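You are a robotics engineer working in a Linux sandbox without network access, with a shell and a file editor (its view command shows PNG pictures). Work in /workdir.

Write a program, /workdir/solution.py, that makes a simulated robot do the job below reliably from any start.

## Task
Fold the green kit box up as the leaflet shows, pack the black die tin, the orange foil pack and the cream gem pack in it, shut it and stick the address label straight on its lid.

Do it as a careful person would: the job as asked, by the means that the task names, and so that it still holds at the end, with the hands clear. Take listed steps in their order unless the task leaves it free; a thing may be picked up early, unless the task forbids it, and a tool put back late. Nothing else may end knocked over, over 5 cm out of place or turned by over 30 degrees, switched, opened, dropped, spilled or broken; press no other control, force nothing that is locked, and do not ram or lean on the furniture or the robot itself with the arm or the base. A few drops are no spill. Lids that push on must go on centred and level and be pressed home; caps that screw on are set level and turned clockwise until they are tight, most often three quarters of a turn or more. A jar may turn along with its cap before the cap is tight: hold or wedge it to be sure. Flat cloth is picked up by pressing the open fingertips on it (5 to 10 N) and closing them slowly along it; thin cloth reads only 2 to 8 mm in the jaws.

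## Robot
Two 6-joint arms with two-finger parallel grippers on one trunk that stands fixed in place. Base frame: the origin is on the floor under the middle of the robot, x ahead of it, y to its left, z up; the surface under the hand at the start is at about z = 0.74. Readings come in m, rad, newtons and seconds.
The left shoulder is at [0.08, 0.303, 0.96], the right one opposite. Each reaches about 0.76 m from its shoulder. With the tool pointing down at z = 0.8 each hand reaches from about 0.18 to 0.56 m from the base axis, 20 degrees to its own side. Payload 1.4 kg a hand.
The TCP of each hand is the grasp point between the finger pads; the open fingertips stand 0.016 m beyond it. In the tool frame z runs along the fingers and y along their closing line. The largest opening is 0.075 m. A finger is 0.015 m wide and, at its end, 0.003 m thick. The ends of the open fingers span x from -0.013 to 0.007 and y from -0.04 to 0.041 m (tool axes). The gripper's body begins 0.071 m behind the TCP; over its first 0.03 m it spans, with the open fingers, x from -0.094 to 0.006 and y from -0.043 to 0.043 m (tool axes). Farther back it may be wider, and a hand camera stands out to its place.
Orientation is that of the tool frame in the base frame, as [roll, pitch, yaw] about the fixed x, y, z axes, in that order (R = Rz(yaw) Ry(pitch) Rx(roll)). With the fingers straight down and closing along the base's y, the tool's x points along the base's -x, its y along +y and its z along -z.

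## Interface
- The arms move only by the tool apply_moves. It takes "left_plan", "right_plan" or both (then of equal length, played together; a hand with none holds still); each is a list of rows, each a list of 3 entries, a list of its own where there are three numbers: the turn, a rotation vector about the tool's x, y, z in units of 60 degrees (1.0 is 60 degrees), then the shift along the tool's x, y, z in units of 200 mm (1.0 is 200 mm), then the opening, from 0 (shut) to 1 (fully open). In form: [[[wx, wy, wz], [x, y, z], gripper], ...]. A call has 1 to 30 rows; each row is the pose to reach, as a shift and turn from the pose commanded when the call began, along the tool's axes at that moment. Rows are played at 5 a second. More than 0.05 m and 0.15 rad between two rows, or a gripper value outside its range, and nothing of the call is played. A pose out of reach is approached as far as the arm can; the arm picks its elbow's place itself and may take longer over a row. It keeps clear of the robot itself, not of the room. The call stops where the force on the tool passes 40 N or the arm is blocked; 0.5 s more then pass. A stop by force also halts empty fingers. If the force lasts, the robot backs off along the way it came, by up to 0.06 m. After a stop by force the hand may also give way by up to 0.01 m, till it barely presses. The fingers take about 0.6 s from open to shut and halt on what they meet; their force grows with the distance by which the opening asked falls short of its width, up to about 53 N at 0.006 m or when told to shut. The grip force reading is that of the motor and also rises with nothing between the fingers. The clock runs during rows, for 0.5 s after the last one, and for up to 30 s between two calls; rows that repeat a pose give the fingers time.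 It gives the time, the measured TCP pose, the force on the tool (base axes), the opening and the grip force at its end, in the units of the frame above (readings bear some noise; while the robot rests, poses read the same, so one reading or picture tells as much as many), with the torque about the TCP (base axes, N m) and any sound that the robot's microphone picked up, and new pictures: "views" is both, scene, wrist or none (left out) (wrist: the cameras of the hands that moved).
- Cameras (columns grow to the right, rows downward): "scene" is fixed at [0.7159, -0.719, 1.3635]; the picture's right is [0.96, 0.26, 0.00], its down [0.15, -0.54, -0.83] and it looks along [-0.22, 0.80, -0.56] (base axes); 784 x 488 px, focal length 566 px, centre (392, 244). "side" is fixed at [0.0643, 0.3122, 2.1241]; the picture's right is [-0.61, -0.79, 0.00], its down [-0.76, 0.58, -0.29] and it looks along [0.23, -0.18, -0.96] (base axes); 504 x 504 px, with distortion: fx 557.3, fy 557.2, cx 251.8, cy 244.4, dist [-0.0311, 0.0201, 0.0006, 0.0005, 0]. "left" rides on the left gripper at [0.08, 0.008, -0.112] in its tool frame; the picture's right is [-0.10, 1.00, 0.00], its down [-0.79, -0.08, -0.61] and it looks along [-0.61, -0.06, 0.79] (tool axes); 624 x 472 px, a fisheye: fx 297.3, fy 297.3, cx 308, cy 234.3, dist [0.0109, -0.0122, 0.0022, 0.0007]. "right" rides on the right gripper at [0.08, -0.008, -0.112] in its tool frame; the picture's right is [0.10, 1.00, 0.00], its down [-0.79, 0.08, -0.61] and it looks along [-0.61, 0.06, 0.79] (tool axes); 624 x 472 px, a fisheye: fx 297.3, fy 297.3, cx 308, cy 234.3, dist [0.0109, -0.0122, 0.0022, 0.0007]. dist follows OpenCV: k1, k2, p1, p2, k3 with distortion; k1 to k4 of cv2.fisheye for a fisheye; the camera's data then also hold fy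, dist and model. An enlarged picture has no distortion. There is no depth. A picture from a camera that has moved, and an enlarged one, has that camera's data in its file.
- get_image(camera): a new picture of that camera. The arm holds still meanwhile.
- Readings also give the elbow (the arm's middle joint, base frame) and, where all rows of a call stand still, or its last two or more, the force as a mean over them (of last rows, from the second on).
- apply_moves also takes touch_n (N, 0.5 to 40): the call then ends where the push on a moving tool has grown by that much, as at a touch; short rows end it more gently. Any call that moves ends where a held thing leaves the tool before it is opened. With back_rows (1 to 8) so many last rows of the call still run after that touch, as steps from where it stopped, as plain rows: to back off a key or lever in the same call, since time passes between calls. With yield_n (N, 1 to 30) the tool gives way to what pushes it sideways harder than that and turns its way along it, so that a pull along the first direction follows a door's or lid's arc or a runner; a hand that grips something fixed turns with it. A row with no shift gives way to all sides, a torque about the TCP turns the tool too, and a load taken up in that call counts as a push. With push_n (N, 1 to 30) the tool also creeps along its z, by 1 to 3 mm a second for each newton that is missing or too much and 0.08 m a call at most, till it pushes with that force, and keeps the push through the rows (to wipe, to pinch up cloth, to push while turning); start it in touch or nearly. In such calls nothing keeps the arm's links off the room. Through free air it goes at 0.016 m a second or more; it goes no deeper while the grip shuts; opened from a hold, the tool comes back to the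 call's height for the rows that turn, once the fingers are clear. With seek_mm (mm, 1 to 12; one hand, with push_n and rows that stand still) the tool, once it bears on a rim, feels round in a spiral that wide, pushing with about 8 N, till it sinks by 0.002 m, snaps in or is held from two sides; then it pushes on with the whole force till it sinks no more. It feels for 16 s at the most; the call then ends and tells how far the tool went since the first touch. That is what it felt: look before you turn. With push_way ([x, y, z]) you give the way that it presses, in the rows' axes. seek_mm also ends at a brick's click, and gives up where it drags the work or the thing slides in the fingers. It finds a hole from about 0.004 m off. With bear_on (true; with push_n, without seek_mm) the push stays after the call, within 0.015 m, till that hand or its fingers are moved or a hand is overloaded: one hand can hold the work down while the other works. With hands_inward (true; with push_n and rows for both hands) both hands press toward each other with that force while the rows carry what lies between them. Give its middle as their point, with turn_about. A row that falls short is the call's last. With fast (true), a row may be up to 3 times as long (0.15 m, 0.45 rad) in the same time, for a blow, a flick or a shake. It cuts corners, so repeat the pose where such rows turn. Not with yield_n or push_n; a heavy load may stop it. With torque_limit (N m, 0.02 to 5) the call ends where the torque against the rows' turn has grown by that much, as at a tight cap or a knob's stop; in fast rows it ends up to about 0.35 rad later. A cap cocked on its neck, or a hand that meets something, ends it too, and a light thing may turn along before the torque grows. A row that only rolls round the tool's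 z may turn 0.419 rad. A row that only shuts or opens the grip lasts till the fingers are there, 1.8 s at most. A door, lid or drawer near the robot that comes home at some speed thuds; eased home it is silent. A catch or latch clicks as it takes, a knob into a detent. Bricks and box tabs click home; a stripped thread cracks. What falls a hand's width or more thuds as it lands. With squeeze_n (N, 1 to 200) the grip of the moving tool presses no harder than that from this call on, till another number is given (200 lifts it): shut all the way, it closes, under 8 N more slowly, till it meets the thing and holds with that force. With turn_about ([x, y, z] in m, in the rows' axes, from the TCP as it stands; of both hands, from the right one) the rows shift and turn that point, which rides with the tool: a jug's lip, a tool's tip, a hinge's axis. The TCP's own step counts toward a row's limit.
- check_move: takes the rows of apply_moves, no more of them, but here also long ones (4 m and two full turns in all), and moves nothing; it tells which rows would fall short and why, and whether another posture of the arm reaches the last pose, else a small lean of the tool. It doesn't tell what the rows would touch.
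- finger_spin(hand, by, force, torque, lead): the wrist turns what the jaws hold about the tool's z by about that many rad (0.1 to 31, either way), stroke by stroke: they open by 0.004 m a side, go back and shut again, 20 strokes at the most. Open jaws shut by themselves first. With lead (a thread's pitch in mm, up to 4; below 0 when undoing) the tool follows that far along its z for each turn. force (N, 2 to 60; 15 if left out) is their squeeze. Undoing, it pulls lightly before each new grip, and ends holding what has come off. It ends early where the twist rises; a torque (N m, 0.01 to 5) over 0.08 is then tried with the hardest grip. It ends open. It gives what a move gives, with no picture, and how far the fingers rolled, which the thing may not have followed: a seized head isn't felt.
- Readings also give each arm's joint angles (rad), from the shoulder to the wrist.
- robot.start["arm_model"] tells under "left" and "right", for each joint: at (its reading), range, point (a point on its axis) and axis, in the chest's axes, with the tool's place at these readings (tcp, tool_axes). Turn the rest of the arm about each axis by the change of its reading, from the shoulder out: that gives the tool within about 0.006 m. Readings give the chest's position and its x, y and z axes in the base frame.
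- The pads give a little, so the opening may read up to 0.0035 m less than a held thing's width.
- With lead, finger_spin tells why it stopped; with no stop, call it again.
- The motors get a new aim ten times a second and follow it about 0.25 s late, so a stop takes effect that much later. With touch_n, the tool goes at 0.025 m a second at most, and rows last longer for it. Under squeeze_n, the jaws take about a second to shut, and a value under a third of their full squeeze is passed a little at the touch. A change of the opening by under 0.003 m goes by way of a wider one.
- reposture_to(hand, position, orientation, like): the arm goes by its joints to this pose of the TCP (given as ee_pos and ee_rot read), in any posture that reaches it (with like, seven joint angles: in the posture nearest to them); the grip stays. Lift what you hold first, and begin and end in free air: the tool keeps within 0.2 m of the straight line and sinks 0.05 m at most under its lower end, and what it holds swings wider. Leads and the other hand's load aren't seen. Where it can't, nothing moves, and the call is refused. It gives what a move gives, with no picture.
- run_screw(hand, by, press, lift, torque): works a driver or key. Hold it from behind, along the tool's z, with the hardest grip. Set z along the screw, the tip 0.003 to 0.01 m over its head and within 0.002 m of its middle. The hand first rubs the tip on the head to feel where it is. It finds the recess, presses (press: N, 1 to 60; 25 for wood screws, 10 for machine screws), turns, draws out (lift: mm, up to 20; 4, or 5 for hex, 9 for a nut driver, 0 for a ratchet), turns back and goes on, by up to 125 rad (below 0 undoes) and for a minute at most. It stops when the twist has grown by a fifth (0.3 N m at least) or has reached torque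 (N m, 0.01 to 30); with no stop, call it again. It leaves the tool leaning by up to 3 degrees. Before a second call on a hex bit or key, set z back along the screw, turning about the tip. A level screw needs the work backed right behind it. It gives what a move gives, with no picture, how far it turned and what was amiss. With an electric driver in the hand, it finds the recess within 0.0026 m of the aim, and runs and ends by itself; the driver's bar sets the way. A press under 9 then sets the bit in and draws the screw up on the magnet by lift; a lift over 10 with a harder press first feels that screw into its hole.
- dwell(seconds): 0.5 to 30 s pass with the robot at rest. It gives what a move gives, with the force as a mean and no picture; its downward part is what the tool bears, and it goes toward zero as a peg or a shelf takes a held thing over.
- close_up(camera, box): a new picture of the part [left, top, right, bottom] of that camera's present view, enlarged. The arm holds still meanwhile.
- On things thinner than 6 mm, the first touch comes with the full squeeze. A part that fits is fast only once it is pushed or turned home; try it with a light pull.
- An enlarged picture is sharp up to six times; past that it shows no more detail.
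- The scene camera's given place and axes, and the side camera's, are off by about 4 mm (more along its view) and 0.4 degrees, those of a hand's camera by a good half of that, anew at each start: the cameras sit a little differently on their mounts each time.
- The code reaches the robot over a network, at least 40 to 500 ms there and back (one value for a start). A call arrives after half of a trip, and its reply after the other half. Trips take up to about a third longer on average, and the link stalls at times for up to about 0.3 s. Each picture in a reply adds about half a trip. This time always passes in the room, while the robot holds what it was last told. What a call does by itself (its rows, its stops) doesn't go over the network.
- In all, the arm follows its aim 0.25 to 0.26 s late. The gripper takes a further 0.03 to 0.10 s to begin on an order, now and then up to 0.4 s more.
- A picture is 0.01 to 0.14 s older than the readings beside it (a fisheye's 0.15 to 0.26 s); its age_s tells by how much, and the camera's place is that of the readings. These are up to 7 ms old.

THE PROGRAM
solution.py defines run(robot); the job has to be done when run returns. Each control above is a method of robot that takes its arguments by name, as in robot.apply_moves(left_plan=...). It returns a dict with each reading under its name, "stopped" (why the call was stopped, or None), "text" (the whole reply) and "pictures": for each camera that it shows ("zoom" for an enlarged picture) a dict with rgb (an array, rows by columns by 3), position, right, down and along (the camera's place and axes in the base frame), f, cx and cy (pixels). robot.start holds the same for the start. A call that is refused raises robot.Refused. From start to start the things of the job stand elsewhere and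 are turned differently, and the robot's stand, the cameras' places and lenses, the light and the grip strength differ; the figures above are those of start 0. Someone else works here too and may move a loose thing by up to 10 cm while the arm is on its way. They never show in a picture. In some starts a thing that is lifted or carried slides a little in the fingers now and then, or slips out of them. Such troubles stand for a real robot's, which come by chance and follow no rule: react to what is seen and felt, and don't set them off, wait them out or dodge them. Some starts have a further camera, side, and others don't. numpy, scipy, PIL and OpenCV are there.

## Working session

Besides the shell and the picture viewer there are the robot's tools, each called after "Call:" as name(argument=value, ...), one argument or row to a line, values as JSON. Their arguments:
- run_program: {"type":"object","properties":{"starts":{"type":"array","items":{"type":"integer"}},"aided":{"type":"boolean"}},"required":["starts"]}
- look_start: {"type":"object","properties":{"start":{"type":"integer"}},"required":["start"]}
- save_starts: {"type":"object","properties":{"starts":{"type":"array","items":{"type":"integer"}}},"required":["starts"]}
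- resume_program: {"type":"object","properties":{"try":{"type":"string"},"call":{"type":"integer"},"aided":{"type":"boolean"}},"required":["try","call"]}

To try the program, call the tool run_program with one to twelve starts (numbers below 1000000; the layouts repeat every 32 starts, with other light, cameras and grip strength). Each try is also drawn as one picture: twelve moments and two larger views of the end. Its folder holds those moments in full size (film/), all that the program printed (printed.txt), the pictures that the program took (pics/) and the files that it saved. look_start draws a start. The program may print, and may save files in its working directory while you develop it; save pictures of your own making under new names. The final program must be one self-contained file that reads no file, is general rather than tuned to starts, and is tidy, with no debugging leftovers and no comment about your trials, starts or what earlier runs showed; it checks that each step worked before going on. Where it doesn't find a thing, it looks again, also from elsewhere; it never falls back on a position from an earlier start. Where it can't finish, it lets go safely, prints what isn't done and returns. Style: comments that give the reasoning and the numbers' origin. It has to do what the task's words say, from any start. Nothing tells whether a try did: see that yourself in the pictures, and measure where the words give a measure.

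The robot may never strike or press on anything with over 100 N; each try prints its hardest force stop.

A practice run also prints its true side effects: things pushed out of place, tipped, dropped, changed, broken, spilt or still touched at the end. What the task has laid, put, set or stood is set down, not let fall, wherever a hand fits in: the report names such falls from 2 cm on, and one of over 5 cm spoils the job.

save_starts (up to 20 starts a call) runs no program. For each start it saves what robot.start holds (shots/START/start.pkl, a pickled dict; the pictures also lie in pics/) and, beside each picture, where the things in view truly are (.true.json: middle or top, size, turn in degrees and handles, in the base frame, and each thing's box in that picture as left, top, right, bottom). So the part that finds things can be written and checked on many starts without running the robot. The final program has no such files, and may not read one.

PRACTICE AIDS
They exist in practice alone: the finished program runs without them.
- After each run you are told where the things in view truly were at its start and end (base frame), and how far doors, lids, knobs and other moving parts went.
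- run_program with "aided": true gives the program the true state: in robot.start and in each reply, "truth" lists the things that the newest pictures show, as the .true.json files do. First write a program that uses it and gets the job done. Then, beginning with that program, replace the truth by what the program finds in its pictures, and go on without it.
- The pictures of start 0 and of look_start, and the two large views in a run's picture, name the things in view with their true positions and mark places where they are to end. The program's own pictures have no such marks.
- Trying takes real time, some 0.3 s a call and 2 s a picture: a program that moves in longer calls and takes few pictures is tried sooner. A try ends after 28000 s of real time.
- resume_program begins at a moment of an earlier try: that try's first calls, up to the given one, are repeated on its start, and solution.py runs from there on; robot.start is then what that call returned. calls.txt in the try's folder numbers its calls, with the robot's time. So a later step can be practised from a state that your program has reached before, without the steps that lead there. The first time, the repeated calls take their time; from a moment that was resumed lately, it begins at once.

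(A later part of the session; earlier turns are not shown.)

```bash
cd /workdir && cat src/1_geo.py src/2_arm.py
```

```text
"""Fold the green kit box, pack its three goods, shut it and label its lid.

Lengths are in mm, angles in degrees and forces in N. The world is the robot's base frame
with z counted from the table top. The box's own frame has its origin in the middle of its
floor, x along its length and y toward its lid; the box is worked with its lid away from the
robot, so that its x points to the robot's right.

The arms are soft and their readings are some degrees off, so the program first measures both
arms against the flat blank. From then on a model of the box, a tree of panels and creases, is
fitted to the pictures after every step: it says where the box has drifted and whether the
step took.
"""
import re

import cv2
import numpy as np

TABLE = 740.0  # height of the table top in the base frame
X, Y, Z = np.eye(3)


class Unfinished(Exception):
    """A step cannot be done; the text says which."""


class Blocked(Unfinished):
    """A move was stopped by force, or a pose is out of reach."""


class Dropped(Unfinished):
    """What a hand carried has left its fingers."""


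# ---------------------------------------------------------------------------- geometry

def sin(angle):
    return np.sin(np.radians(angle))


def cos(angle):
    return np.cos(np.radians(angle))


def atan(y, x):
    return np.degrees(np.arctan2(y, x))


def wrap(angle):
    return (angle + 180) % 360 - 180


def norm(v):
    return np.linalg.norm(v, axis=-1)


def unit(v):
    v = np.asarray(v, float)
    return v / np.maximum(norm(v), 1e-9)[..., None]


def rotation(vector):
    return cv2.Rodrigues(np.radians(np.asarray(vector, float)))[0]


def rotation_vector(matrix):
    return np.degrees(cv2.Rodrigues(np.ascontiguousarray(matrix[:3, :3]))[0].ravel())


def pose(matrix=np.eye(3), place=(0, 0, 0)):
    result = np.eye(4)
    result[:3, :3], result[:3, 3] = matrix, place
    return result


def flat_pose(x, y, yaw, z=0):
    return pose(rotation(Z * yaw), (x, y, z))


def yaw_of(frame):
    return atan(frame[1, 0], frame[0, 0])


def inverse(frame):
    return pose(frame[:3, :3].T, -frame[:3, :3].T @ frame[:3, 3])


def carry(frame, points):
    return np.asarray(points, float) @ frame[:3, :3].T + frame[:3, 3]


def twist(step, about=np.zeros(3)):
    """The motion that turns by step[:3] about a point and shifts by step[3:]."""
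    turn = rotation(step[:3])
    return pose(turn, about - turn @ about + step[3:])


def difference(a, b):
    """The turn and the shift from pose a to pose b, in the axes of a."""
    step = inverse(a) @ b
    return np.r_[rotation_vector(step), step[:3, 3]]


def grid(xs, ys, z=0):
    """Points of a level plane, as a picture with x down its rows and y along them."""
    x, y = np.meshgrid(xs, ys, indexing='ij')
    return np.stack([x, y, np.full(x.shape, z)], -1).astype(float)


# ---------------------------------------------------------------------------- the arms

# The links as robot.start["arm_model"] gives them, with the upper arm upright, the forearm
# level and the fingers down: the step from each joint to the next, and the next one's axis.
LINKS = [((0, 0, 0), Z), ((20, 0, 220), Y), ((0, 0, 264), Y),
         ((245, 0, 60), Y), ((0, 0, -74), X), ((0, 0, 0), Z)]
WRIST = np.array([-44, 0, -166.3])  # where the last two axes meet, in the tool frame
FLANGE = inverse(pose(np.diag([-1., 1, -1]), WRIST))
# The joints' ranges from that posture, less 2 degrees so that no row ends at a stop.
LOWEST = np.array([-140, -86, -86, -176, -86, -116])
HIGHEST = np.array([140, 116, 83, -4, 86, 116])
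# N mm a degree, measured by pressing on the table. The wrist is the soft part: a fingertip
# gives way sideways by 3.5 mm a newton.
STIFFNESS = np.radians([370, 370, 370, 19, 16, 12]) * 1000
TIP = (0, 0, 16)  # the end of the shut fingers, in the tool frame
PALM = (6, 0, -71)  # the edge of the hand's body, between the fingers' roots
JAWS = 75  # the largest opening

# Balls that cover a hand, as x, y, z and radius in the tool frame. They tell what the robot
# hides in a picture. A finger's y counts from its pad.
FINGER_BALLS = np.array([(0, 1, 10, 9), (-7, 3, -3, 15), (-14, 6, -19, 22),
                         (-9, 15, -46, 25), (-42, 12, -44, 22), (-72, 12, -58, 22)], float)
BODY_BALLS = np.array([(-16, 26, -80, 27), (-16, -26, -80, 27), (-70, 26, -80, 30),
                       (-70, -26, -80, 30), (-44, 0, -120, 42), (-44, 0, -170, 48),
                       (20, 0, -128, 17), (52, 0, -128, 17), (94, 0, -126, 32)], float)

# What separates an arm's readings from the truth, and how large each part may be expected to
# be: the joints' zeros, their sag per N m, their play, the turn and shift of the arm's foot
# and those of its camera's mount (the last from the task's "good half" of 0.4 deg and 4 mm).
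ZEROS, SAG, PLAY, FOOT, MOUNT = (slice(i, i + 6) for i in range(0, 30, 6))
ERROR_SIZES = np.repeat([2, 2, 0.3, 0.3, 0.3, 0.3, 0.4, 4, 0.2, 2], 3)


def camera_pose(picture):
    axes = np.array([picture[axis] for axis in ('right', 'down', 'along')]).T
    return pose(rotation(rotation_vector(axes)), np.array(picture['position']) * 1000 - Z * TABLE)


class Goal:
    """A true tool pose with an opening, and the force that a point of the tool is to exert."""

    def __init__(self, tool, width=None, force=(0, 0, 0), point=TIP):
        self.tool, self.width = tool, width
        self.force, self.point = np.array(force, float), np.array(point, float)

    def but(self, **changes):
        return Goal(**{**vars(self), **changes})

    def shifted(self, shift):
        return self.but(tool=pose(place=shift) @ self.tool)

    def backed(self, distance):
        return self.shifted(-self.tool[:3, 2] * distance)

    def toward(self, other, part):
        step = difference(self.tool, other.tool) * part
        share = part if self.force.any() and other.force.any() else float(other.force.any())
        return Goal(self.tool @ twist(step), self.width + (other.width - self.width) * part,
                    self.force + (other.force - self.force) * part,
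                    self.point + (other.point - self.point) * share)


class Arm:
    """One arm: its kinematics, its errors, its last readings and what it was last told."""

    def __init__(self, name, reply):
        self.name = name
        self.side = 1 if name == 'right' else -1  # its side along the box's x
        self.foot = np.array([60, -300 * self.side, 0.])
        self.errors = np.zeros(len(ERROR_SIZES))
        self.read(reply)
        self.mount = inverse(self.reading) @ camera_pose(reply['pictures'][name])
        self.settle()

    def read(self, reply):
        roll, pitch, yaw = np.degrees(reply[self.name + '_ee_rot'])
        self.reading = pose(rotation(Z * yaw) @ rotation(Y * pitch) @ rotation(X * roll),
                            np.array(reply[self.name + '_ee_pos']) * 1000 - Z * TABLE)
        self.width = reply[self.name + '_width'] * 1000
        self.force = np.array(reply[self.name + '_wrist_force'])

    def settle(self):
        """At the start and after a stop the robot's command is about where the tool stands."""
        width = self.goal.width if hasattr(self, 'goal') else min(self.width, JAWS)
        self.command, self.goal, self.synced = self.reading, Goal(self.tool, width), False

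    @property
    def tool(self):
        return self.truth(self.reading)

    def chain(self, joints):
        """The tool's pose, and each joint's place and axis."""
        turn, place, places, axes = np.eye(3), self.foot, [], []
        for (step, axis), angle in zip(LINKS, joints):
            place = place + turn @ step
            places.append(place)
            axes.append(turn @ axis)
            turn = turn @ rotation(axis * angle)
        return pose(turn, place) @ FLANGE, np.array(places), np.array(axes)

    def joints(self, tool):
        """The joint angles for a tool pose, and by how much it is out of reach (0 if not)."""
        wrist = carry(tool, WRIST) - self.foot
        swing = atan(wrist[1], wrist[0])
        fingers = rotation(-Z * swing) @ tool[:3, 2]
        pitch, yaw = atan(-fingers[0], -fingers[2]), np.degrees(np.arcsin(fingers[1].clip(-1, 1)))
        (out, _, up), (_, _, upper), (ahead, _, crank), (_, _, drop) = (s for s, _ in LINKS[1:5])
        x = np.hypot(*wrist[:2]) - out - drop * sin(pitch)
        z = wrist[2] - up - drop * cos(pitch)
        fore = np.hypot(ahead, crank)
        span = (x * x + z * z - upper ** 2 - fore ** 2) / (2 * upper * fore)
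        bend = np.degrees(np.arccos(np.clip(span, -1, 1)))
        shoulder = atan(x, z) - atan(fore * sin(bend), upper + fore * cos(bend))
        elbow = bend - atan(ahead, crank)
        hand = rotation(Z * swing) @ rotation(Y * pitch) @ rotation(X * yaw)
        roll = yaw_of(hand.T @ tool[:3, :3] @ FLANGE[:3, :3].T)
        joints = np.array([swing, shoulder, elbow, pitch - shoulder - elbow, yaw, roll])
        excess = np.maximum(0, np.maximum(LOWEST - joints, joints - HIGHEST)).sum()
        return joints, excess + 100 * max(0, span - 0.98)

    def posture(self, reading):
        """The joint angles at a reading, and the torques of the arm's own weight in N m."""
        joints = self.joints(reading)[0]
        tool, places, axes = self.chain(joints)
        # Rough masses of a light arm, each with the last joint that carries it. The fitted
        # sag takes up their scale.
        masses = [((places[1] + places[2]) / 2, 0.6, 1), (places[2], 0.6, 1),
                  ((places[2] + places[3]) / 2, 0.5, 2), (places[3], 0.45, 2),
                  (places[4], 0.8, 3), (carry(tool, (-30, 0, -90)), 0.6, 5)]
        torques = np.zeros(6)
        for place, mass, last in masses:
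            lever = place - places
            turning = axes[:, 1] * lever[:, 0] - axes[:, 0] * lever[:, 1]
            torques[:last + 1] += 0.00981 * mass * turning[:last + 1]
        return joints, torques

    def bent(self, posture, errors):
        """The true tool pose in a posture."""
        joints, torques = posture
        joints = (joints + errors[ZEROS] + errors[SAG] * torques
                  + errors[PLAY] * np.tanh(torques / 0.1))
        return twist(errors[FOOT], self.foot + Z * 180) @ self.chain(joints)[0]

    def truth(self, reading):
        return self.bent(self.posture(reading), self.errors)

    def reading_for(self, tool):
        """What the arm reads when its tool truly has this pose."""
        reading = tool
        for _ in range(3):
            posture = self.posture(reading)
            reading = tool @ inverse(self.bent(posture, self.errors)) @ self.chain(posture[0])[0]
        return reading

    def reaches(self, *goals):
        return all(self.joints(self.reading_for(g.tool))[1] == 0 for g in goals)

    def command_for(self, goal):
        """The pose to command for a goal: corrected, within reach, and set off by its force."""
        reading = self.reading_for(goal.tool)
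        point = carry(reading, goal.point)
        joints, excess = self.joints(reading)
        # At the edge of its reach the tool leans about its working point, by 25 degrees at most.
        across = rotation(Z * joints[0]) @ Y
        for _ in range(25):
            if excess == 0:
                break
            leans = [twist(np.r_[way * axis, 0, 0, 0], point) @ reading
                     for axis in (across, Z) for way in (1, -1)]
            reading = min(leans, key=lambda lean: self.joints(lean)[1])
            joints, excess = self.joints(reading)
        if excess:
            raise Blocked(f'the {self.name} arm does not reach {point.round()}')
        # The joints are springs: a force comes from commanding each one past its place.
        _, places, axes = self.chain(joints)
        torques = (axes * np.cross(point - places, goal.force)).sum(1)
        return self.chain(np.clip(joints + torques / STIFFNESS, LOWEST - 1, HIGHEST + 1))[0]

    def balls(self):
        """Centres and radii of balls that cover the arm as it stands."""
        finger = FINGER_BALLS + (0, self.width / 2, 0, 0)
        hand = np.vstack([finger, finger * (1, -1, 1, 1), BODY_BALLS])
        _, places, axes = self.chain(self.joints(self.reading)[0])
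        links = [places[i] + (places[i + 1] - places[i]) * part
                 for i in (1, 2) for part in np.linspace(0, 1, 6)]
        links = np.array(links + [places[4] + axes[4] * 66])  # and the wrist's motor
        return (np.vstack([carry(self.tool, hand[:, :3]), links]),
                np.r_[hand[:, 3], np.full(len(links), 55)])


class Rig:
    """Both arms, moved together through goals in true poses."""

    def __init__(self, robot):
        self.robot = robot
        self.left, self.right = Arm('left', robot.start), Arm('right', robot.start)
        self.arms = (self.left, self.right)
        self.scene_error = np.eye(4)
        self.clicks = 0

    def other(self, arm):
        return self.left if arm is self.right else self.right

    def call(self, control, **arguments):
        reply = getattr(self.robot, control)(**arguments)
        for arm in self.arms:
            arm.read(reply)
        heard = re.search(r'heard:(.*)', reply['text'])
        self.clicks += heard[1].count('click') if heard else 0
        return reply

    def wait(self, seconds):
        self.call('dwell', seconds=seconds)

    def rows(self, paths, step):
        """Cut paths into rows that the robot takes: for each its leg, goals and commands."""
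        goals = {arm: arm.goal for arm in paths}
        rows = [(0, goals, {arm: arm.command for arm in paths})]
        for leg in range(max(map(len, paths.values()))):
            ends = {arm: path[min(leg, len(path) - 1)] for arm, path in paths.items()}
            ends = {arm: end if end.width is not None else end.but(width=goals[arm].width)
                    for arm, end in ends.items()}
            gaps = [difference(goals[arm].tool, ends[arm].tool) for arm in paths]
            count = max(max(norm(gap[3:]) / step, norm(gap[:3]) / 7.5) for gap in gaps)
            parts = list(np.linspace(0, 1, max(1, int(np.ceil(count - 1e-6))) + 1)[1:])
            done = 0
            while parts:
                between = {arm: goals[arm].toward(ends[arm], parts[0]) for arm in paths}
                commands = {arm: arm.command_for(between[arm]) for arm in paths}
                gaps = [difference(rows[-1][2][arm], commands[arm]) for arm in paths]
                # A row may span 50 mm and 8.6 degrees; a change of force counts toward that.
                if all(norm(gap[3:]) < 49 and norm(gap[:3]) < 8.5 for gap in gaps):
                    rows.append((leg, between, commands))
                    done = parts.pop(0)
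                elif parts[0] - done > 1e-3:
                    parts.insert(0, (done + parts[0]) / 2)
                else:
                    raise Blocked('a path leaves the reach of its arm')
            goals = ends
        return rows[1:]

    def play(self, rows, options):
        """Play rows; if the robot stops, give the reason and the leg that it was on."""
        for first in range(0, len(rows), 30):
            batch, plans = rows[first:first + 30], {}
            for _, goals, commands in batch:
                for arm, command in commands.items():
                    step = difference(arm.command, command)
                    plans.setdefault(arm.name + '_plan', []).append(
                        [(step[:3] / 60).tolist(), (step[3:] / 200).tolist(),
                         float(np.clip(goals[arm].width / JAWS, 0, 1))])
            reply = self.call('apply_moves', **plans, **options)
            row = re.search(r'in row (\d+)', reply['text']) if reply['stopped'] else None
            leg, goals, commands = batch[min(int(row[1]), len(batch)) - 1 if row else -1]
            for arm in commands:
                arm.goal, arm.command = goals[arm], commands[arm]
            if reply['stopped']:
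                for arm in self.arms:
                    arm.settle()
                return reply['stopped'], leg
            # The robot keeps clear of itself by falling short of a row. A little does no harm.
            for arm in commands:
                short = re.search(arm.name + ' hand out of reach.*', reply['text'])
                if short and re.search(rf'\b{len(batch)}\b[^.\d]', short[0]):
                    arm.command, arm.synced = arm.reading, False
                    if norm(difference(arm.tool, arm.goal.tool)[3:]) > 15:
                        arm.settle()
                        return short[0], leg
        return None, None

    def go(self, paths, step=40, rest=0, carrying=False, **options):
        """Move arms along their lists of goals, by step mm a row, then rest for some rows."""
        holding = {arm: [arm.goal] for arm in self.arms if arm not in paths}
        for _ in range(4):
            rows = self.rows(paths, step)
            stop, leg = self.play(rows + rows[-1:] * rest, options)
            if stop is None:
                return
            if 'left the tool' not in stop:
                break
            if carrying:
                raise Dropped(stop)
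            # Card that slides out of the jaws also ends a call. Go on from there, and renew
            # the push of the other hand, which any stop takes away.
            paths = {**{arm: path[min(leg, len(path) - 1):] for arm, path in paths.items()},
                     **holding}
        raise Blocked(stop)

    def sync(self, arm):
        """In free air, command a pose outright, since rows only count from the last command."""
        if arm.synced:
            return
        matrix, place = arm.command[:3, :3], (arm.command[:3, 3] + Z * TABLE) / 1000
        angles = [atan(matrix[2, 1], matrix[2, 2]), -np.degrees(np.arcsin(matrix[2, 0])),
                  yaw_of(matrix)]
        try:
            reply = self.call('reposture_to', hand=arm.name, position=place.tolist(),
                              orientation=np.radians(angles).tolist())
        except self.robot.Refused:
            return
        arm.synced = not reply['stopped']

    def view(self, camera):
        picture = self.robot.get_image(camera=camera)['pictures'][camera]
        arm = {arm.name: arm for arm in self.arms}.get(camera)
        if arm:  # a picture comes without readings, but its camera's place is one
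            arm.reading = camera_pose(picture) @ inverse(arm.mount)
        return View(picture, self, arm)
```

```bash
cd /workdir && cat src/4_job.py; cat dev/devjob.py dev/hook.py lg.sh mk.sh dev/ed.py
```

```text
# ---------------------------------------------------------------------------- the job

# A crease keeps about 0.6 of what it is bent beyond 10 degrees, so a panel that is to stand
# upright is folded over to 150 or so. It resists with about 1.8 N mm for each mm of its length.
CREASE = 1.8
NEAR = -Y  # toward the robot, in the box's frame
WORK = flat_pose(400, 0, -90)  # about where the box is worked
HEART = np.array([0, 60, 0])  # the middle of the smallest circle round the blank
CELL = 4  # of the map of the table
TRUNK = 110  # the front of the robot's trunk
FEEDER = np.array([120, 118, 75])
LYING = np.array([0, 0, 1, 1, 1, 0])  # the ways in which a thing on the table can move


def aim(frame, place, lean=(0, 0), camera=NEAR, width=0, point=TIP, force=(0, 0, 0)):
    """The goal that puts a point of the tool at a place in a frame.

    The fingers point down, but the wrist leans toward the frame's x and y by the two angles
    of lean. The hand's camera is on the given side, and the jaws close across that way.
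    """
    camera, lean = unit(camera), np.r_[lean, 0]
    across = np.cross(Z, camera)
    turn = (frame[:3, :3] @ rotation(-camera * (lean @ across)) @ rotation(across * (lean @ camera))
            @ np.array([camera, -across, -Z]).T)
    return Goal(pose(turn, carry(frame, place) - turn @ point), width, frame[:3, :3] @ force, point)


def fingertip(camera, way, width, x=0):
    """The end of that finger which lies on the given side."""
    return x, -np.sign(np.cross(Z, camera) @ way) * (width / 2 + 1), TIP[2]


def resistance(angle, span, lever):
    """The force that bends a crease of this length, at a lever; it is elastic up to 10 degrees."""
    return CREASE * span / lever * np.clip(angle / 10, 0, 1)


class Station:
    """The arms and the box, with the moves and looks that all steps use."""

    def __init__(self, robot):
        self.rig, self.box = Rig(robot), kit_box()
        self.left, self.right = self.rig.arms
        self.angles = self.box.angles
        self.label = slab(60, 90, 0.2, is_label)

    def go(self, paths, **options):
        self.rig.go(paths, **options)

    def arm(self, side):
        return self.right if side > 0 else self.left

    def at(self, *arguments, **named):
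        return aim(self.box.place, *arguments, **named)

    def panel(self, name, angles):
        """Where a panel lies in the box's frame at the given crease angles."""
        return self.box.folded(angles)[name]

    @staticmethod
    def over(goal, height=110):
        """The goal lifted clear of the walls and the feeder, which stand 75 mm high."""
        return goal.but(force=(0, 0, 0)).shifted(Z * max(0, height - carry(goal.tool, TIP)[2]))

    def travel(self, arm, goal, height=110):
        return [self.over(arm.goal, height), self.over(goal, height), goal]

    def aside(self, arm, x=205, y=-35, z=130):
        """Out of the other hand's way, with the box in view."""
        return self.at((arm.side * x, y, z), (arm.side * 10, 0))

    def park(self, *arms, **place):
        paths = {}
        for arm in arms:  # the hand turns only once it is out beside the lid
            high, end = self.over(arm.goal), self.aside(arm, **place)
            paths[arm] = [high, high.shifted(0.8 * (carry(end.tool, TIP) - carry(high.tool, TIP))), end]
        self.go(paths, rest=1)
        for arm in arms:
            self.rig.sync(arm)

    def pinch(self, arm, goal, gap=30, height=110, back=35):
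        """Slide the open jaws over a panel and shut them on it."""
        wide = goal.but(width=gap)
        self.go({arm: self.travel(arm, wide.backed(back), height) + [wide]})
        self.go({arm: [goal.but(width=0)]}, squeeze_n=200)
        if not 1 < arm.width < 5:  # 3 mm card reads a little over 2
            raise Blocked(f'the {arm.name} jaws did not shut on card')

    def release(self, arm, gap=22, back=45):
        wide = arm.goal.but(width=gap, force=(0, 0, 0))
        self.go({arm: [wide, wide, wide.backed(back)]}, squeeze_n=200)

    def views(self):
        return [self.rig.view(camera) for camera in ('left', 'right', 'scene')]

    def look(self, moved=None):
        """Fit the box to new pictures; moved gives creases that have turned, and about how far."""
        self.track(self.views(), moved or {})

    def rest(self, moved=None):
        self.park(*self.rig.arms)
        self.look(moved)

    def track(self, views, moved):
        self.angles.update(moved)
        # Panels that lie low keep their angles; standing ones get nudged and creep.
        low = {name: frame[2, 2] > cos(25) and abs(frame[2, 3]) < 60
               for name, frame in self.box.folded(self.angles).items()}
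        doubts = {name: 10 if name in moved else 0.3 if low[name] else 3 for name in self.angles}
        # First the place, from the panels that have not moved; then crease by crease outward.
        box, loose = self.box, LYING * (0, 0, 3, 8, 8, 0)
        unknown = [name for name in box.names if name in moved and 'top' not in name]
        box.fit(views, loose, reaches=(14, 8, 5), only=~box.riding(unknown))
        while unknown:
            name = unknown.pop(0)
            choices = [{name: angle} for angle in range(-48 if 'ear' in name else -8, 126, 4)]
            if 'inner' in name:  # a wall's top is too narrow to be found, so it bends along
                choices = [{name: angle, name.replace('inner wall', 'wall top'): max(0, angle - 20) * 9 / 7}
                           for angle in np.r_[0:20:4, 20:96:2]]
            expected = {crease: self.angles[crease] for crease in choices[0]}
            box.scan(views, [expected] + choices, box.riding([name]) & ~box.riding(unknown))
        return box.fit(views, loose, doubts, (8, 5, 3, 2))

    def until(self, done, step, what, tries=3):
        """Repeat a step till the pictures show that it took."""
        for _ in range(tries):
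            if done():
                return
            try:
                step()
            except Blocked:
                self.back_off()
                self.look(dict(self.angles))
        if not done():
            raise Unfinished(what)

    def back_off(self):
        """Let go of any card and draw both hands back the way they point."""
        for arm in self.rig.arms:
            if carry(arm.tool, TIP)[2] < 110:
                self.release(arm, max(arm.width, 22), 40)
        self.park(*self.rig.arms)


class Survey(Station):
    """Measuring the arms, mapping the table and bringing the blank to where it is worked."""

    # Looks at the blank, in WORK and mirrored for the left arm: the fingertips' place, the lean
    # and the camera's side. They span the postures that the folding uses.
    LOOKS = [((200, -60, 200), (10, 0), (0, -1)), ((130, -40, 130), (25, -10), (0, -1)),
             ((150, -20, 130), (50, 0), (0, -1)), ((200, 60, 140), (35, -35), (0, -1)),
             ((120, 0, 150), (20, -25), (0, -1)), ((150, 40, 190), (25, -20), (1, -1)),
             ((130, 30, 150), (50, -25), (1, 0)), ((130, -40, 150), (35, -10), (1, 0)),
             ((140, 0, 170), (8, 0), (1, 0)), ((180, -80, 170), (0, 10), (0, -1)),
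             ((240, -20, 190), (10, -10), (-1, -2))]

    def survey(self):
        for _ in range(3):
            views, scenes = [], []
            for k, ((x, y, z), (out, away), (side, ahead)) in enumerate(self.LOOKS):
                self.go({arm: [aim(WORK, (arm.side * x, y, z), (arm.side * out, away),
                                   (arm.side * side, ahead, 0))] for arm in self.rig.arms}, rest=3)
                for arm in self.rig.arms:
                    self.rig.sync(arm)
                views += [self.rig.view(arm.name) for arm in self.rig.arms]
                if k % 5 == 0:
                    scenes.append(self.rig.view('scene'))
            if self.calibrate(views, scenes):
                self.chart(views)
                return
        raise Unfinished('the blank was not seen well enough to measure the arms')

    def calibrate(self, views, scenes):
        """Find the blank, and the arms' errors that make all pictures of it agree."""
        box = self.box
        box.place = flat_pose(420, 0, 0)
        box.search(scenes + views[:6], 240, range(0, 360, 6), 6)
        for rough in (True, False):
            blank, sights = box.place, []
            for view in views:
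                view.camera, view.doubt = view.placed(view.arm.errors), np.repeat([3, 15], 3)
                if rough:  # an unmeasured hand may be 6 degrees off, too far for a fit of edges
                    box.search([view], 72, range(-9, 10, 3), 4)
                    view.camera, box.place = blank @ inverse(box.place) @ view.camera, blank
                share, count, covariance = box.fit([view], np.zeros(6), reaches=(20, 12, 8, 5, 3, 2, 2))
                if share > 0.6 and count > 80:
                    # The joints' friction leaves about 0.1 degree and 0.4 mm unexplained.
                    spread = covariance[6:, 6:] + np.diag(np.repeat([0.1, 0.4], 3) ** 2)
                    sights.append((view, np.linalg.inv(np.linalg.cholesky(spread))))
                box.place = blank
            if any(sum(view.arm is arm for view, _ in sights) < 7 for arm in self.rig.arms):
                return False
            misfit = self.adjust(sights, blank)
        for view in views:
            view.camera = view.placed(view.arm.errors)
        for view in scenes:
            view.doubt = np.repeat([0.5, 6], 3)
        self.rig.scene_error = max((box.fit([view], np.zeros(6))[1], k, inverse(view.given) @ view.camera)
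                                   for k, view in enumerate(scenes))[2]
        for arm in self.rig.arms:
            arm.goal = Goal(arm.truth(arm.command), arm.goal.width)
        return misfit < 2.5  # more means that the blank did not lie still

    def adjust(self, sights, blank):
        """Least squares for both arms' errors and the blank's place; gives the misfit left."""
        sizes = np.r_[ERROR_SIZES, ERROR_SIZES, 10, 30, 30]

        def unpack(x):
            x = x * sizes
            errors = dict(zip(self.rig.arms, x[:-3].reshape(2, -1)))
            return errors, twist(np.r_[0, 0, x[-3:], 0], blank[:3, 3])

        def misses(x):
            errors, moved = unpack(x)
            result = []
            for view, scale in sights:
                seen, told = moved @ view.camera, view.placed(errors[view.arm])
                result.append(scale @ np.r_[rotation_vector(seen[:3, :3] @ told[:3, :3].T),
                                            seen[:3, 3] - told[:3, 3]])
            return np.array(result)

        x, weights = np.zeros(len(sizes)), np.ones(len(sights))
        for stage in range(6):
            miss = misses(x)
            if stage < 3:
                slopes = np.stack([(misses(x + step) - miss) / 0.01 for step in np.eye(len(x)) * 0.01], -1)
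            if stage > 1:
                weights = 1 / (1 + (miss ** 2).mean(1) / 4)
            weighted = slopes * weights[:, None, None]
            x -= np.linalg.solve(np.einsum('vij,vik->jk', weighted, slopes) + np.eye(len(x)),
                                 np.einsum('vij,vi->j', weighted, miss) + x)
        errors, moved = unpack(x)
        for arm in self.rig.arms:
            arm.errors = errors[arm]
        self.box.place = moved @ blank
        return np.percentile(np.sqrt((misses(x) ** 2).mean(1)), 80)

    def chart(self, views):
        """Map how far each spot of the table is from anything on it, and find the loose things."""
        ground = grid(np.arange(0, 860, CELL), np.arange(-680, 680, CELL))
        seen = bare = light = wood = 0
        for view in views:
            colours, sees = view.colours(ground), view.sees(ground)
            plain = sees & is_wood(colours)
            seen, bare = seen + sees, bare + (plain | sees & is_card(colours))
            wood, light = wood + plain, light + plain * colours[..., 1]
        # A tall thing hides other spots from each side, so a spot is free if a third see it so.
        taken = cv2.medianBlur((bare < 0.35 * seen).astype(np.uint8), 5)
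        taken[:230 // CELL] = 0  # beyond the table's near edge there is only the robot's trunk
        taken[:TRUNK // CELL] = 1
        inside, outside = (cv2.distanceTransform(part, cv2.DIST_L2, 3) for part in (taken, 1 - taken))
        self.room = (outside - inside) * CELL
        # The floor is wooden too, but darker: the table's near edge is a step in brightness
        # that runs across at least 200 mm of the middle.
        light = np.where(wood > 3, light / np.maximum(wood, 1), np.nan)[:, abs(ground[0, :, 1]) < 400]
        darker, valid = light[:-8] < 0.85 * light[8:], np.isfinite(light[:-8] + light[8:])
        rows = np.flatnonzero((darker.sum(1) > 0.6 * valid.sum(1)) & (darker.sum(1) > 200 / CELL))
        rows = rows[rows < 420 / CELL]
        self.near_edge = rows.max() * CELL + 8 if len(rows) else 0
        self.label.place = flat_pose(450, -380, -90, FEEDER[2])
        self.label.search([view for view in views if view.arm is self.right], 200, range(-88, 90, 4), 4)

    def clearance(self, points):
        cells = np.clip((points[..., :2] + (0, 680)) / CELL + 0.5, 0, np.array(self.room.shape) - 1)
        return self.room[cells[..., 0].astype(int), cells[..., 1].astype(int)]

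    def crowding(self, places, yaw):
        """By how much the blank, at each of these places, lacks 10 mm of room all round."""
        rim = carry(flat_pose(0, 0, yaw), np.c_[self.box.rim[::2, 1:3], 0 * self.box.rim[::2, 0]])
        return np.maximum(0, 10 - self.clearance(places[:, None] + rim).min(1))

    def workplace(self):
        """Where the blank is best folded: in reach, with room for the hands at both its ends."""
        places = grid(np.arange(365, 421, 5), np.arange(-120, 121, 5)).reshape(-1, 3)
        # A finger stands 15 mm beyond the left end, beside the low board. At the right end the
        # whole hand has to pass the feeder.
        left = places[:, None] + carry(flat_pose(0, 0, -90), [(-245, y, 0) for y in (-20, 0, 20)])
        right = places[:, None] + carry(flat_pose(0, 0, -90), [(245, y, 0) for y in (-20, 20, 60)])
        feeder = self.label.place @ pose(place=Y * 38)
        gaps = norm(np.maximum(0, abs(carry(inverse(feeder), right)[..., :2]) - FEEDER[:2] / 2))
        cost = (self.crowding(places, -90) + 2 * np.maximum(0, 22 - self.clearance(left).min(1))
                + 2 * np.maximum(0, 55 - gaps.min(1)) + 0.2 * np.maximum(0, 105 - gaps.min(1))
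                + 2 * np.maximum(0, self.near_edge + 78 - places[:, 0])
                + 1.5 * np.maximum(0, 375 - places[:, 0])
                + ((places[:, 0] - 388) / 15) ** 2 + ((places[:, 1] + 10) / 40) ** 2)
        return places[cost.argmin()]

    def place_blank(self):
        """Turn the blank's lid away from the robot, at each stage where there is most room."""
        self.target = self.workplace()
        places = grid(np.arange(330, 531, 10), np.arange(-160, 161, 10)).reshape(-1, 3)
        for attempt in range(24):
            here, yaw = self.box.place[:3, 3], yaw_of(self.box.place)
            turn, goal = wrap(-90 - yaw), self.target
            if abs(turn) < 3 and abs(goal - here)[:2].max() < 6:
                return
            if abs(turn) > 25:
                cost = sum(self.crowding(places, yaw + ahead)
                           for ahead in np.linspace(0, np.clip(turn, -45, 45), 5))
                goal = places[(cost + 0.1 * norm(places - here) + 0.1 * norm(places - goal)).argmin()]
                if norm(goal - here) > 35 and attempt < 14:  # first make room for the turn
                    turn = 0
            shift = (goal - here) * min(1, 50 / max(norm(goal - here), 1))
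            # The tips slip on the card about as much as the card does on the table.
            self.drag(np.clip(2 * turn, -60, 60), 1.9 * shift)
            self.find_blank(yaw + np.clip(turn, -30, 30), here + shift)
        raise Unfinished('the blank could not be turned to face the robot')

    def drag(self, turn, shift):
        """Press two fingertips on the flat blank and slide them."""
        middle = pose(WORK[:3, :3], carry(self.box.place, Y * 10))
        shift = WORK[:3, :3].T @ shift
        lean = np.interp(middle[0, 3], (330, 430), (10, -12))  # keeps the cameras off the trunk

        def spot(arm, part):
            return rotation(Z * turn * (part - 0.5)) @ X * arm.side * 115 + shift * part

        def at(arm, part, z, down=0, pull=0):
            way = unit(spot(arm, part + 0.01) - spot(arm, part))
            return aim(middle, spot(arm, part) + Z * z, (arm.side * 20, lean), force=way * pull - Z * down)

        arms = self.rig.arms
        self.go({arm: self.travel(arm, at(arm, 0, 14), 60) for arm in arms})
        self.go({arm: [at(arm, 0, 3), at(arm, 0, 2, 8)] for arm in arms}, step=6)
        self.go({arm: [at(arm, part, 2, 8, 5) for part in np.linspace(0, 1, 7)]
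                 + [at(arm, 1, 3, 3), at(arm, 1, 25)] for arm in arms}, step=15)
        self.go({arm: [aim(WORK, (arm.side * 150, -20, 150), (arm.side * 10, 0))] for arm in arms}, rest=1)

    def find_blank(self, yaw, place):
        views = [self.rig.view(arm.name) for arm in self.rig.arms]
        self.box.place = flat_pose(*place[:2], yaw)
        self.box.search(views, 160, range(-44, 45, 4), 5)
        self.track(views, {})

from hook import *
def f(v): return '('+','.join('%.0f'%x if abs(x)>=10 else '%.1f'%x for x in v)+')'
class Dev(Job):
    verbose=True
    def calibrate(s,views,scenes):
        record(s,'survey',views=views,scenes=scenes); t=time.time(); ok=super().calibrate(views,scenes); B,_=true_box(s.rig.robot.truth)
        print('cal',ok,round(time.time()-t,1),'s',f(difference(B,s.box.place)[2:5]) if B is not None else ''); return ok
    def adjust(s,sights,blank):
        m=super().adjust(sights,blank); print(' adjust',len(sights),round(m,2)); return m
    def workplace(s):
        t=super().workplace(); print('target',t,'edge',s.near_edge,'label',f(s.label.place[:2,3]),round(yaw_of(s.label.place))); return t
    def drag(s,turn,shift):
        print('drag',round(turn),f(shift[:2])); s.verbose=False
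        try: super().drag(turn,shift)
        finally: s.verbose=True
    def track(s,views,moved):
        record(s,'track',views=views,moved=moved); old=dict(s.angles); B0=s.box.place; r=super().track(views,moved)
        B,A=true_box(s.rig.robot.truth,s.rig.robot.n-len(views)+1)
        print(' look',s.rig.robot.n,'%.2f %d'%r[:2],f([*s.box.place[:2,3],yaw_of(s.box.place)]),'err',f(difference(B,s.box.place)[2:5]) if B is not None else '',
              ' '.join('%s %.0f/%s'%(short(k),v,'%.0f'%A[k] if k in A else '?') for k,v in s.angles.items() if k in moved or abs(v-old[k])>2.5 or abs(v-A.get(k,v))>3))
        return r
    def go(s,paths,**k):
        fr=k.pop('_frame',None) or sys._getframe(1)
        try: super().go(paths,**k)
        except Unfinished as e: print('  STOP',fr.f_code.co_name,fr.f_lineno,repr(e)[:150]); raise
        finally:
            if s.verbose and fr.f_code.co_name not in('park','survey'):
                B=s.box.place; o=''
                for a,p in paths.items():
                    g=p[-1]; q=carry(inverse(B)@g.tool,g.point)
                    o+=' %s %s e%s r%.0f F%s w%.1f'%(a.name[0].upper(),f(q),f(carry(inverse(B)@a.tool,g.point)-q),norm(difference(g.tool,a.tool)[:3]),f(np.round(B[:3,:3].T@a.force)),a.width)
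                print('  .',s.rig.robot.n,fr.f_code.co_name+o.replace('.0,',',').replace('.0)',')'))
    def peek(s,names='',cam='side'):
        n=s.rig.robot.n; s.rig.robot.get_image(camera=cam); B,A=true_box(s.rig.robot.truth,n+1)
        print('   peek',' '.join('%s %.0f'%(short(k),v) for k,v in A.items() if any(x in short(k) for x in names.split())),f([*B[:2,3],yaw_of(B)]) if B is not None else '')
        return A
    def zoom(s,p,half=110,cam='scene'):
        v=s.rig.view(cam); P=carry(s.box.place,p); x,y=v.pixels(P); r=half*v.lens['f']/norm(P-v.eye)
        s.rig.robot.close_up(camera=cam,box=[int(x-r),int(y-r*.75),int(x+r),int(y+r*.75)])
"""dev harness: logs, records views with truth, checkpoints"""
import sys,pickle,time,copy,traceback,os
sys.path[:0]=['/workdir','/workdir/dev']
import numpy as np, prog
from prog import *
np.set_printoptions(precision=1,suppress=True,linewidth=200)
class Count:
    def __init__(s,robot,n=0): s.robot=robot; s.n=n; s.start=robot.start; s.Refused=robot.Refused; s.truth={}; s.clock=0; s.pics=0
    def __getattr__(s,k):
        if k.startswith('__'): raise AttributeError(k)
        f=getattr(s.robot,k)
        def g(**a):
            s.n+=1
            try: r=f(**a)
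            except s.Refused as e: print('  REFUSED',k,str(e)[:200]); raise
            s.clock=r.get('clock',s.clock)
            if k in('get_image','close_up'):
                s.pics+=1
                for t in r.get('truth',[]): s.truth[t['name']]=dict(t,n=s.n)
            extra=[l[:170] for l in r['text'].split('\n') if l and not l.startswith(('left_','right_','chest','clock','truth')) and 'joints allow' not in l and 'stops so far' not in l]
            if extra and k!='get_image': print('  !',s.n,extra)
            return r
        return g
REC=[]
def record(job,tag,**k):
    def strip(v):
        if isinstance(v,list): return [strip(x) for x in v]
        if isinstance(v,View):
            w=copy.copy(v); w.__dict__={a:b for a,b in v.__dict__.items() if a not in('image','images','arm','lens')}; w.lens={a:b for a,b in v.lens.items() if a!='rgb'}
            w.png=cv2.imencode('.png',v.lens['rgb'])[1]; w.armname=v.arm.name if v.arm else None; return w
        return copy.deepcopy(v)
    rig=job.rig
    with open('rec.pkl','ab') as f: pickle.dump(dict(tag=tag,n=rig.robot.n,truth=copy.deepcopy(rig.robot.truth),place=job.box.place.copy(),angles=dict(job.angles),arms=copy.deepcopy(rig.arms),scene_error=rig.scene_error,**{a:strip(b) for a,b in k.items()}),f)
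def records(d):
    with open(d+'/rec.pkl','rb') as f:
        while True:
            try: r=pickle.load(f)
            except EOFError: return
            def fix(v):
                if isinstance(v,list): [fix(x) for x in v]
                if isinstance(v,View):
                    v.lens['rgb']=cv2.imdecode(v.png,1); v.arm={a.name:a for a in r['arms']}.get(v.armname); v.prepare()
            for v in r.values(): fix(v)
            yield r
def true_box(truth,fresh=0):
    A={k[14:].replace('lid wing','wing').replace('tuck flap','flap'):t['now'] for k,t in truth.items() if 'now' in t and t['n']>=fresh}
    t=truth.get('green kit box'); B=flat_pose(t['centre'][0]*1000,t['centre'][1]*1000,t['yaw']) if t and t['n']>=fresh else None
    for w,sg in(('front',-1),('back',1)):
        for k in('left','right'):
            e=truth.get(f'green kit box {k} {w} ear')
            if e and e['n']>=fresh and w+' wall' not in A and B is not None and 'axis' in e:
                a=B[:3,:3].T@e['axis']; A[w+' wall']=(atan(a[2],sg*a[1])+20)%180-20
    return B,A
def true_pose(t): return flat_pose(t['centre'][0]*1000,t['centre'][1]*1000,t['yaw'],t['foot_top_z'][0]*1000-740)
def short(n): return n.replace('right ','R').replace('left ','L').replace(' wall','').replace(' ','')
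def save(job,name):
    r=job.rig.robot; job=copy.copy(job); job.__class__=Job; job.rig.robot=None
    with open(name+'.pkl','wb') as f: pickle.dump((job,r.n,r.truth),f)
    job.rig.robot=r; print('==',name,'call',r.n,'t',round(r.clock))
def drive(robot,cls,steps,ck=None):
    sys.stdout=open('log.txt','w',buffering=1)
    if ck:
        job,n,truth=pickle.load(open(ck,'rb')); job.__class__=cls; job.rig.robot=Count(robot,n); job.rig.robot.truth=truth
    else: job=cls(Count(robot))
    try:
        for s in steps: getattr(job,s)(); save(job,s)
    except Exception as e: print('FAILED',repr(e),[f'{f.name}:{f.lineno}' for f in traceback.extract_tb(e.__traceback__)][1:]); save(job,'failed')
    return job
def checkpoint_at(run,n,base=None):
    """job state just after the look that ended at call n"""
    import glob
    out=f'/workdir/ck/{os.path.basename(run)}_{n}.pkl'
    if not os.path.exists(out):
        job,_,_=pickle.load(open(base or [p for p in glob.glob(run+'/*.pkl') if 'rec' not in p][0],'rb'))
        r=next(r for r in records(run) if r['n']==n and r['tag']=='track')
        job.rig.arms=job.rig.left,job.rig.right=job.left,job.right=r['arms']; job.box.place=r['place']; job.angles.update(r['angles'])
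        Job.track(job,r['views'],r['moved']); pickle.dump((job,n,r['truth']),open(out,'wb'))
    return out
#!/bin/bash
# lg.sh [from-step] : log of the newest run, short
d=${D:-$(ls -d runs/* | tail -1)}; if [ -n "$1" ]; then sed -n "/== $1/,\$p" $d/log.txt; else cat $d/log.txt; fi | grep -v "${V:- pinch \| release }" | cut -c1-${W:-200}
#!/bin/bash
cd /workdir; cat src/[0-9]*.py > prog.py; mkdir -p bak; cp prog.py bak/$(date +%H%M%S).py; python -c "import prog"
"""edit helpers: method(file,name,text) replaces a whole method; sub(file,old,new) must match once"""
import re,glob
def path(n): return glob.glob(f'/workdir/src/{n}_*.py')[0]
def sub(n,old,new,count=1):
    p=path(n); s=open(p).read(); assert s.count(old)==count,(s.count(old),old); open(p,'w').write(s.replace(old,new))
def method(n,name,text):
    p=path(n); s=open(p).read(); m=re.search(rf'^    def {name}\(.*?(?=^    def |^    @|^\S|\Z)',s,re.S|re.M); assert m,name
    tail=re.search(r'\n*\Z',m[0])[0]
    open(p,'w').write(s[:m.start()]+(text.strip('\n')+tail if text else tail[2:])+s[m.end():])
```

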